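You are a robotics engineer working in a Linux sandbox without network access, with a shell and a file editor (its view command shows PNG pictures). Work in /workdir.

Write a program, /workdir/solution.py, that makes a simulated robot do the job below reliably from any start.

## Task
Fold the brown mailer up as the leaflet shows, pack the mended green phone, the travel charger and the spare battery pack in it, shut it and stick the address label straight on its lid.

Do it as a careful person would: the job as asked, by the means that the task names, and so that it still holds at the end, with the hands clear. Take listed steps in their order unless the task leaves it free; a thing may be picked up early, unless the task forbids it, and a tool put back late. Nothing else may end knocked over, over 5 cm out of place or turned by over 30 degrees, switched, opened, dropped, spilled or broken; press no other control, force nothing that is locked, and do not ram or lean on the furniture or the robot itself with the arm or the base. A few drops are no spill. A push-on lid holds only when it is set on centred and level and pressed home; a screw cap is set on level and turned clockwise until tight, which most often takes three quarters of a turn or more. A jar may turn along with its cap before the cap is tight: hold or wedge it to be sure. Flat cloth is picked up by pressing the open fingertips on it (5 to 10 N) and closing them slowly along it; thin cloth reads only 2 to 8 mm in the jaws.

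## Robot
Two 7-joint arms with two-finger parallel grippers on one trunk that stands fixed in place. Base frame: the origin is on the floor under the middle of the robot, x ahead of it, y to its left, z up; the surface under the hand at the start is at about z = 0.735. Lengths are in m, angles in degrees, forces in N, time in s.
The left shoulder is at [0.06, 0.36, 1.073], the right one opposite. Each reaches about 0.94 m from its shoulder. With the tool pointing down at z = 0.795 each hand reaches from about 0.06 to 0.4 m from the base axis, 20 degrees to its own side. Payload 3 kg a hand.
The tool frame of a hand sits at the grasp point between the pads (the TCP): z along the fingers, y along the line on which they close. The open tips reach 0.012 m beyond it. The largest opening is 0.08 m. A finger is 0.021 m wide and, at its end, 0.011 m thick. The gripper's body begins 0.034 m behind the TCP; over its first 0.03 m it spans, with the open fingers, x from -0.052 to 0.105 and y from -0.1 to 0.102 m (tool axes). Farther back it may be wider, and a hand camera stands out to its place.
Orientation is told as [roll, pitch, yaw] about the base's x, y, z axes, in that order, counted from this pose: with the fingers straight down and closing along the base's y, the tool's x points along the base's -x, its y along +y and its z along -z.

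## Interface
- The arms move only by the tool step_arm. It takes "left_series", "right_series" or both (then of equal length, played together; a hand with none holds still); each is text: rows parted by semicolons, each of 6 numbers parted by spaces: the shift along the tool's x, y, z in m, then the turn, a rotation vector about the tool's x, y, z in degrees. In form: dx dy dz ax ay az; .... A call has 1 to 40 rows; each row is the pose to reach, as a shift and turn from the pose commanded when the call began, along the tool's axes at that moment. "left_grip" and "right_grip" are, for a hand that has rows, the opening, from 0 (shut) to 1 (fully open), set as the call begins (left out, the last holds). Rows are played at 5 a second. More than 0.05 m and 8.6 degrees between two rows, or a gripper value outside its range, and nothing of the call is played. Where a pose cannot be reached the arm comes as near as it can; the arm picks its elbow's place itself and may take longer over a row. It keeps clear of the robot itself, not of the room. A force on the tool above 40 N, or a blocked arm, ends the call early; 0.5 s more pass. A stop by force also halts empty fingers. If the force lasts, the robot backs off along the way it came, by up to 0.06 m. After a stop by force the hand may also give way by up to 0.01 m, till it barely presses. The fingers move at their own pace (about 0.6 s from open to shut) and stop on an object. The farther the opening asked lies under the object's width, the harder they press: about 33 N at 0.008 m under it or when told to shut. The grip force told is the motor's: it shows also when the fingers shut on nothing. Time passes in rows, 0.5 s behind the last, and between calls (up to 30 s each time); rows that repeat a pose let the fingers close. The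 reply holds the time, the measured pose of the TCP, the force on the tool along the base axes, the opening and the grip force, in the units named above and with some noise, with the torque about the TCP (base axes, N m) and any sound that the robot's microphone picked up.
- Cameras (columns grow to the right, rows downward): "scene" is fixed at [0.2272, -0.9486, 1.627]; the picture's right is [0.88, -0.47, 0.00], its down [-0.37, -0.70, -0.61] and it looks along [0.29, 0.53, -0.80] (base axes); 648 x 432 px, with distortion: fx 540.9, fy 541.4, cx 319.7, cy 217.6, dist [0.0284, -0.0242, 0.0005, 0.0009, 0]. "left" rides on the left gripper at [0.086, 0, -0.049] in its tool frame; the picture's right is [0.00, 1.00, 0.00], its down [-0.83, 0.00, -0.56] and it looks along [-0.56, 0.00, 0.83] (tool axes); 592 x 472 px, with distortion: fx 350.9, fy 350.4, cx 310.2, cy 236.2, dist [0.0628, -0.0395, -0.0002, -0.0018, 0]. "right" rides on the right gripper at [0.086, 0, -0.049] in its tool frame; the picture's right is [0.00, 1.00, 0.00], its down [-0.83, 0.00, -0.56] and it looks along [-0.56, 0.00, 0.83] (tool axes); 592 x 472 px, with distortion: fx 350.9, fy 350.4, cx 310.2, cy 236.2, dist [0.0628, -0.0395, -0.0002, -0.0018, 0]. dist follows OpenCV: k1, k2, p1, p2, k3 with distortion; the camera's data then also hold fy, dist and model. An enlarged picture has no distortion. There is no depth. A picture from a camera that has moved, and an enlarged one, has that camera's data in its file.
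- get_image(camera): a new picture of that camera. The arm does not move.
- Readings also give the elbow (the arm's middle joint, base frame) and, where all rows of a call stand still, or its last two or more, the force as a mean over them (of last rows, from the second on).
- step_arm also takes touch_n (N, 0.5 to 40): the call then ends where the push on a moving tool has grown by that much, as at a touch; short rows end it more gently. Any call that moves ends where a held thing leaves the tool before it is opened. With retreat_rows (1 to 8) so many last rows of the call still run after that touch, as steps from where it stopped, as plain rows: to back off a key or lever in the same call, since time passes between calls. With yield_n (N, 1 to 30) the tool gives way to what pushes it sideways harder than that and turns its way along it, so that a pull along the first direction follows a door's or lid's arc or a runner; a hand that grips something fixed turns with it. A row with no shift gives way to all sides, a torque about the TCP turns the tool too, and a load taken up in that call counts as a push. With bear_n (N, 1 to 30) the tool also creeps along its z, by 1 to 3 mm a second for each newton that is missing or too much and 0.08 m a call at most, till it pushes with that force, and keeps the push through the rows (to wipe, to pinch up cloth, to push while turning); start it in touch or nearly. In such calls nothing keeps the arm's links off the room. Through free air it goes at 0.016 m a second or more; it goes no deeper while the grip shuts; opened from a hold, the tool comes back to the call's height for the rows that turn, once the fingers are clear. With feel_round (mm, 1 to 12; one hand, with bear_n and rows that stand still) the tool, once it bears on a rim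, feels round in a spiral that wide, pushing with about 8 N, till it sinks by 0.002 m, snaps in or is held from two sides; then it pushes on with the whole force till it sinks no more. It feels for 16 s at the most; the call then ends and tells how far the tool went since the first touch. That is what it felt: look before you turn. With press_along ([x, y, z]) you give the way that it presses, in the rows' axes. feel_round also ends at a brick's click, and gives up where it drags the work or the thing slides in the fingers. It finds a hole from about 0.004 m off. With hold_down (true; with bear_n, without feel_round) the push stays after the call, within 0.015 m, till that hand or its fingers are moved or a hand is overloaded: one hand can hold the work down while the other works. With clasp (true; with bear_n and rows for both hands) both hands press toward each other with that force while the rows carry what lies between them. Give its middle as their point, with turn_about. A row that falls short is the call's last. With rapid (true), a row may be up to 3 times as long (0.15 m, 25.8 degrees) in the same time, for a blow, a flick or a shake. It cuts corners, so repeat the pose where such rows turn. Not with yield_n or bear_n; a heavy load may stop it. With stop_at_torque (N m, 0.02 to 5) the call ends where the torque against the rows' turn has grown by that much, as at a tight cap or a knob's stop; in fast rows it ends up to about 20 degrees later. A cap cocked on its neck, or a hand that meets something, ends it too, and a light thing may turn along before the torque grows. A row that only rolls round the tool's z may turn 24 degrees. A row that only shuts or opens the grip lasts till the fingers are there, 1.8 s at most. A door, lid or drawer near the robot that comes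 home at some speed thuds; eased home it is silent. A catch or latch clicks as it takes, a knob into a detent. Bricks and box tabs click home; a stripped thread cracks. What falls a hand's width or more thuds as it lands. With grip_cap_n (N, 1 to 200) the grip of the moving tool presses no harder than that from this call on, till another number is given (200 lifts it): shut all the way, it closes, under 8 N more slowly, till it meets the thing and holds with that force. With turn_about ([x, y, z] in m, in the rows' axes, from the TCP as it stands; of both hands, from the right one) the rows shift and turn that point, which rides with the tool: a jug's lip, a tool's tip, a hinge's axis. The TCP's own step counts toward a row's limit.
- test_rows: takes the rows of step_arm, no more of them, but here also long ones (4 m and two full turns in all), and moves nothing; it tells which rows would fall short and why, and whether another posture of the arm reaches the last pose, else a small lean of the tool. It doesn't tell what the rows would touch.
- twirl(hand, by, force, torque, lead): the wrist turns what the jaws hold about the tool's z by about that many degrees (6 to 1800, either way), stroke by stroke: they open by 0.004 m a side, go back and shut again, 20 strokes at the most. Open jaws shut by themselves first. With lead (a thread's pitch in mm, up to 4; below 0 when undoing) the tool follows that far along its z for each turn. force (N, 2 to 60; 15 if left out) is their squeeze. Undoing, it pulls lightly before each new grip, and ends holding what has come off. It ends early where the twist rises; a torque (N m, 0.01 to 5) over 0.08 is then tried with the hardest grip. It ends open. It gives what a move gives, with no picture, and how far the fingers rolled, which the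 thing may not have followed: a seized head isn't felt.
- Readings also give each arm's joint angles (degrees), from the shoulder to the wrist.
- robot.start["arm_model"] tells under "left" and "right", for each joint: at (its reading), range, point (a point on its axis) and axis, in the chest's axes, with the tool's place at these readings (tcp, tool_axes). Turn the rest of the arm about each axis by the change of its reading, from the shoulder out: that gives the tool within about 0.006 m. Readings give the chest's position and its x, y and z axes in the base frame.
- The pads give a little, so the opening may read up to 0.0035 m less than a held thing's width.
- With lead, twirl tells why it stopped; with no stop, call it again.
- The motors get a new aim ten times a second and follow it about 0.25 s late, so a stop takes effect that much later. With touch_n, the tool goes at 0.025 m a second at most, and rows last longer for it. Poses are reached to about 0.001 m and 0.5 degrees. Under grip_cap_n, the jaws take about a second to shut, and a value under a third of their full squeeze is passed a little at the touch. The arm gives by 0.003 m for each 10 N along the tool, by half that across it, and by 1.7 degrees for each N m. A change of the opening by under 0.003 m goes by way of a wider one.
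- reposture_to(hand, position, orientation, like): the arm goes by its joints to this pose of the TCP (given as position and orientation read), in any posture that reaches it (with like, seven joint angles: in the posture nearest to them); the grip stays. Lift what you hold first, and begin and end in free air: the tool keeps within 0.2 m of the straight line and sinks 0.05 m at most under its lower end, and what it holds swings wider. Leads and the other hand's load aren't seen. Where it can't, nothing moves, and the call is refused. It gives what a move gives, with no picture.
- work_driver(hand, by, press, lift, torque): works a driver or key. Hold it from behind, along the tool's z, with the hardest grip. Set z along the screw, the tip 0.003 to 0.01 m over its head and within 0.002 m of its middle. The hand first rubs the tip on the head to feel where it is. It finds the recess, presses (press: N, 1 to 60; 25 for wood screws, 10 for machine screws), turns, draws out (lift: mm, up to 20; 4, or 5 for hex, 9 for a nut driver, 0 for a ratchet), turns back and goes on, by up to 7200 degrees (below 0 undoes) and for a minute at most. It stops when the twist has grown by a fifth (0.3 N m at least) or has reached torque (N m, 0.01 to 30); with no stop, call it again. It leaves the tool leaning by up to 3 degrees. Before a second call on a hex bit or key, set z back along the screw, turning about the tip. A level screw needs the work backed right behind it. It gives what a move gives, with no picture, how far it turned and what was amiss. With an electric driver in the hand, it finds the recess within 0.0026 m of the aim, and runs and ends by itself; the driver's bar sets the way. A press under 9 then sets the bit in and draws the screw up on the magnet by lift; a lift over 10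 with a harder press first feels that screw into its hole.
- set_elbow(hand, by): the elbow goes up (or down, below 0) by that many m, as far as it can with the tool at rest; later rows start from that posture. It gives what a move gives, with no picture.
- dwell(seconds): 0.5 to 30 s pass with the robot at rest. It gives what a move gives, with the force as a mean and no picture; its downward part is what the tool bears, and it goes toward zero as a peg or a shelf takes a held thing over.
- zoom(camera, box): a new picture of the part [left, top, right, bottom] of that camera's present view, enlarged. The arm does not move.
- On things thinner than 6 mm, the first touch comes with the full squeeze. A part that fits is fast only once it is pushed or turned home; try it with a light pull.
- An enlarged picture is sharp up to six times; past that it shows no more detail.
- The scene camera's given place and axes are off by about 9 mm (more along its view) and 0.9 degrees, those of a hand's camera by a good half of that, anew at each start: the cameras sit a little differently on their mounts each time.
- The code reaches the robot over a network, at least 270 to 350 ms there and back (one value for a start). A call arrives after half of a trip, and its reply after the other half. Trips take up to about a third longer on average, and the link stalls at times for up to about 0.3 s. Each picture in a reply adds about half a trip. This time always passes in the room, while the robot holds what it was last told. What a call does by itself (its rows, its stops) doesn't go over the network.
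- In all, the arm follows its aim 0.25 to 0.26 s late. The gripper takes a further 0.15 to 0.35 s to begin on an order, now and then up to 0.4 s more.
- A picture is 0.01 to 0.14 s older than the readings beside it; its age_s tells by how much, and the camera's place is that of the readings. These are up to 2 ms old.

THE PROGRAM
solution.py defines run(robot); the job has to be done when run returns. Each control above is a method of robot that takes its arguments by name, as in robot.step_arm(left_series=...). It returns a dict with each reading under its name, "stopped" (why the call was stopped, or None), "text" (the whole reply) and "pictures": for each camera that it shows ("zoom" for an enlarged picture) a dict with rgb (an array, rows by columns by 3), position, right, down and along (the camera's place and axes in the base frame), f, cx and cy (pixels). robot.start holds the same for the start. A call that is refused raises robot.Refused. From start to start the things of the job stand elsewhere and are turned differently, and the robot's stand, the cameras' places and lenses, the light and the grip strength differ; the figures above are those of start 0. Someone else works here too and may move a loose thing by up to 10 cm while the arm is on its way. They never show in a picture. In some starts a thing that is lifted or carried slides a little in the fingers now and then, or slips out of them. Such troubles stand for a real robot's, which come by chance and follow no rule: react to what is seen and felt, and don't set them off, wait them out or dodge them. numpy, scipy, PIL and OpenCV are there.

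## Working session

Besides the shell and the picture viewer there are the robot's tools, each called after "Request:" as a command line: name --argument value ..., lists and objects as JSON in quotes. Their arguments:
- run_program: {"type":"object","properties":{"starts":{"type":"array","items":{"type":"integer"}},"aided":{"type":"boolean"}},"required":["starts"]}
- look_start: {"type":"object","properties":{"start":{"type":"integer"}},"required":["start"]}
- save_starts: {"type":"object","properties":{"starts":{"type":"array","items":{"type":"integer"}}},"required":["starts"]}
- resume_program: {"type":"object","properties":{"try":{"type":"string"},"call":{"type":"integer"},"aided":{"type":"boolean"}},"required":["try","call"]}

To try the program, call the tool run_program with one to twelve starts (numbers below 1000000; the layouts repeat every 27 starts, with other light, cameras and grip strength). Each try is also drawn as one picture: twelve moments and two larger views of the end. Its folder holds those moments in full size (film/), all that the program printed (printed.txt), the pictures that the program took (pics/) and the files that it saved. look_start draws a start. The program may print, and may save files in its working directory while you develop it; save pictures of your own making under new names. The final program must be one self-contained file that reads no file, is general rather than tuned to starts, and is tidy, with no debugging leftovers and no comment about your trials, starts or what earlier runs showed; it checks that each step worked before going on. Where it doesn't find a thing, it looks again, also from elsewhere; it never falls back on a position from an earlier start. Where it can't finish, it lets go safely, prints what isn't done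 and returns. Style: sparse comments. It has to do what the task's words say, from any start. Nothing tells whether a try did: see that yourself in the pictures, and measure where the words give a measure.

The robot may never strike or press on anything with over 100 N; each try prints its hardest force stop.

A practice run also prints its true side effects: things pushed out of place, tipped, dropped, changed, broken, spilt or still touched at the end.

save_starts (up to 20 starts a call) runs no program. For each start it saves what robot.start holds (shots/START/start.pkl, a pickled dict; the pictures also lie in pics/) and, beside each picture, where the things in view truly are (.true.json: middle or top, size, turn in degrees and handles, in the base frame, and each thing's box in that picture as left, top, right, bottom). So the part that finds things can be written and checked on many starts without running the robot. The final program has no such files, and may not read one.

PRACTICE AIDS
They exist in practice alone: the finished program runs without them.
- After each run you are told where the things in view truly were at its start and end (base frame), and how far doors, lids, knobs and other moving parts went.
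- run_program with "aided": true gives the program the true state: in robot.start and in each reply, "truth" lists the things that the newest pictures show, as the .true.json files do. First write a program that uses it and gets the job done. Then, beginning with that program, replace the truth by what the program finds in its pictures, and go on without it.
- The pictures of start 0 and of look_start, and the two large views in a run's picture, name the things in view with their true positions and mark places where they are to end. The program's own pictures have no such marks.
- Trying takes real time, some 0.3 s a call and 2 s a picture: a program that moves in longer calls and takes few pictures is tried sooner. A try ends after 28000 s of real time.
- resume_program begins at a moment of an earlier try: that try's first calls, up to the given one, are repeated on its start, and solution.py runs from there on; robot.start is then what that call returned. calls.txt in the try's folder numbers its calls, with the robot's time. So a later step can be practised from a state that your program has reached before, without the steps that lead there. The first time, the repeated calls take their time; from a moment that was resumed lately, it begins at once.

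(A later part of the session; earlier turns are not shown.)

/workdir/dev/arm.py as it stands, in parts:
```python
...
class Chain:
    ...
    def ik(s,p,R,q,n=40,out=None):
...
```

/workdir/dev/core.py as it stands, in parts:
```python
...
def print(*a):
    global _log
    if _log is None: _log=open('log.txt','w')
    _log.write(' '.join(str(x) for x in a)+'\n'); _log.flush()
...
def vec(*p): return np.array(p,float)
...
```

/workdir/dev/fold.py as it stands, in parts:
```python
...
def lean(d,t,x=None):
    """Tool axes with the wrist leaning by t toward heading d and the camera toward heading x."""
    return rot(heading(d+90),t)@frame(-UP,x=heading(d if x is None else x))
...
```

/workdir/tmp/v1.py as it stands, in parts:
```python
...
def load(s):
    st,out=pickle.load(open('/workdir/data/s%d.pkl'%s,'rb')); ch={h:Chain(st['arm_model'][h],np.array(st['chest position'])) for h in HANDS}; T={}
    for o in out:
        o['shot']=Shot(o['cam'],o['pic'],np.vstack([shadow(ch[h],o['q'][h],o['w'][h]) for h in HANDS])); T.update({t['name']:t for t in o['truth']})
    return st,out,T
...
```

```bash
cd /workdir; cat > tmp/items.py <<'E'
import json,glob,numpy as np,pickle
N=['mended green phone','travel charger','spare battery pack','brown mailer','label feeder']
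ALL={}
for s in range(20):
    T={}
    for f in glob.glob('/workdir/shots/%d/pics/*.true.json'%s):
        t=json.load(open(f)); T.update({x['name']:x for x in(t if isinstance(t,list) else t['things'])})
    try:
        for o in pickle.load(open('/workdir/data/s%d.pkl'%s,'rb'))[1]: T.update({x['name']:x for x in o['truth']})
    except FileNotFoundError: pass
    ALL[s]=T; line='%2d '%s
    for n in N:
        if n in T:
            c=np.array(T[n]['centre'])*1000; line+=' %s(%d,%d,%d)'%(n.split()[-1][:2],c[0],c[1],T[n]['yaw'])+(' r%d'%np.hypot(c[0]-60,c[1]+360) if n in N[:3] else '')
        else: line+=' ?'
    print(line)
pickle.dump(ALL,open('/workdir/tmp/all.pkl','wb'))
E
python3 tmp/items.py; cat > tmp/reach.py <<'E'
import sys; sys.path.insert(0,'/workdir/tmp')
from v1 import *
st,out,T=load(1); ch=Chain(st['arm_model']['right'],np.array(st['chest position']))
for z in(752,850,910):
  for t in(0,10,20,30):
    q=np.array([-10,10,0,120,0,50,-45.])
    for x in range(600,1050,5):
        q,e=ch.ik(vec(x,-360,z),lean(180,t,180),q)
        if e>1: break
    print(z,t,x-65,q)
E
python3 tmp/reach.py
```

```text
 0  ph(542,-722,-79) r602 ch(598,-630,-175) r601 pa(654,-727,80) r698 ma(656,-478,29) fe(576,-34,-89)
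 1  ph(437,-705,26) r511 ch(576,-642,-149) r588 pa(824,-610,66) r803 ma(500,-385,130) fe(566,15,-90)
 2  ph(422,-592,-109) r429 ch(430,-713,131) r511 pa(787,-601,-107) r765 ma(556,-543,-31) fe(566,15,-90)
 3  ph(678,-736,92) r723 ch(537,-718,-96) r596 pa(502,-609,-108) r507 ma(608,-251,135) fe(623,14,-89)
 4  ph(402,-824,-69) r576 ch(458,-729,-8) r542 pa(550,-777,136) r643 ma(565,-370,103) fe(516,-85,-90)
 5  ph(423,-707,-87) r502 ch(546,-668,-78) r575 pa(637,-667,-69) r653 ma(591,-381,88) fe(505,-37,-89)
 6  ph(483,-638,-170) r506 ch(700,-617,77) r689 pa(836,-610,-79) r815 ma(633,-465,160) fe(662,21,-88)
 7  ph(558,-632,1) r567 ch(399,-657,134) r450 pa(644,-739,92) r696 ma(547,-282,132) fe(509,17,-95)
 8  ph(410,-639,100) r447 ch(517,-763,-76) r609 pa(721,-733,151) r758 ma(470,-364,-102) fe(582,-31,-92)
 9  ph(531,-611,102) r533 ch(557,-705,-97) r605 pa(745,-605,85) r727 ma(580,-360,-93) fe(616,15,-90)
10  ph(349,-674,-160) r426 ch(482,-625,124) r498 pa(575,-665,-141) r598 ma(437,-342,-99) fe(501,23,-89)
11  ph(539,-695,30) r584 ch(416,-724,-125) r509 pa(649,-767,9) r715 ma(661,-390,86) fe(559,15,-87)
12  ph(413,-694,-163) r485 ch(598,-730,116) r652 pa(702,-656,-77) r706 ma(450,-431,28) fe(489,-31,-87)
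13  ph(527,-579,-12) r515 ch(693,-676,-65) r707 pa(606,-667,0) r626 ma(616,-436,-90) fe(666,15,-90)
14  ph(511,-658,7) r540 ch(762,-649,56) r759 pa(630,-633,-75) r632 ma(515,-426,-79) fe(598,16,-87)
15  ph(439,-641,-89) r471 ch(737,-673,-80) r745 pa(579,-725,26) r634 ma(504,-378,-69) fe(572,-32,-87)
16  ph(591,-783,87) r678 ch(477,-784,-68) r594 pa(609,-705,-65) r648 ma(550,-443,-97) fe(628,-30,-93)
17  ph(463,-715,-80) r537 ch(572,-687,-82) r607 pa(726,-541,23) r690 ma(544,-471,126) fe(566,-35,-90)
18  ph(563,-793,-168) r663 ch(433,-670,-5) r485 pa(664,-697,81) r691 ma(565,-447,-166) fe(576,-32,-90)
19  ph(484,-778,152) r595 ch(627,-685,-84) r653 pa(576,-643,84) r588 ma(616,-397,175) fe(612,-31,-92)
752 0 795 [ 0.1 84.5 -0.5 26.7  0.5 68.6 -0.1]
752 10 830 [ 0.2 82.3 -0.6 33.5  0.6 54.1 -0.2]
752 20 855 [ 0.6 84.9 -1.7 32.3  2.2 42.7 -0.6]
752 30 875 [ 0.4 85.5 -0.9 35.5  1.4 28.9 -0.5]
850 0 805 [ 0.  77.9 -0.  24.5  0.  77.4 -0. ]
850 10 840 [ 0.1 75.7 -0.3 31.2  0.3 62.9 -0.1]
850 20 870 [ 0.4 77.  -1.  32.4  1.2 50.5 -0.3]
850 30 890 [ 1.3 82.5 -4.6 26.7  5.5 40.8 -1.2]
910 0 805 [-0.1 69.5  0.2 31.1 -0.2 79.1  0. ]
910 10 840 [-0.1 71.3  0.2 30.6 -0.2 67.9  0. ]
910 20 870 [ 0.  75.6 -0.1 26.1  0.1 58.1 -0. ]
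910 30 895 [ 0.9 77.6 -3.1 26.7  3.5 45.6 -0.8]
```

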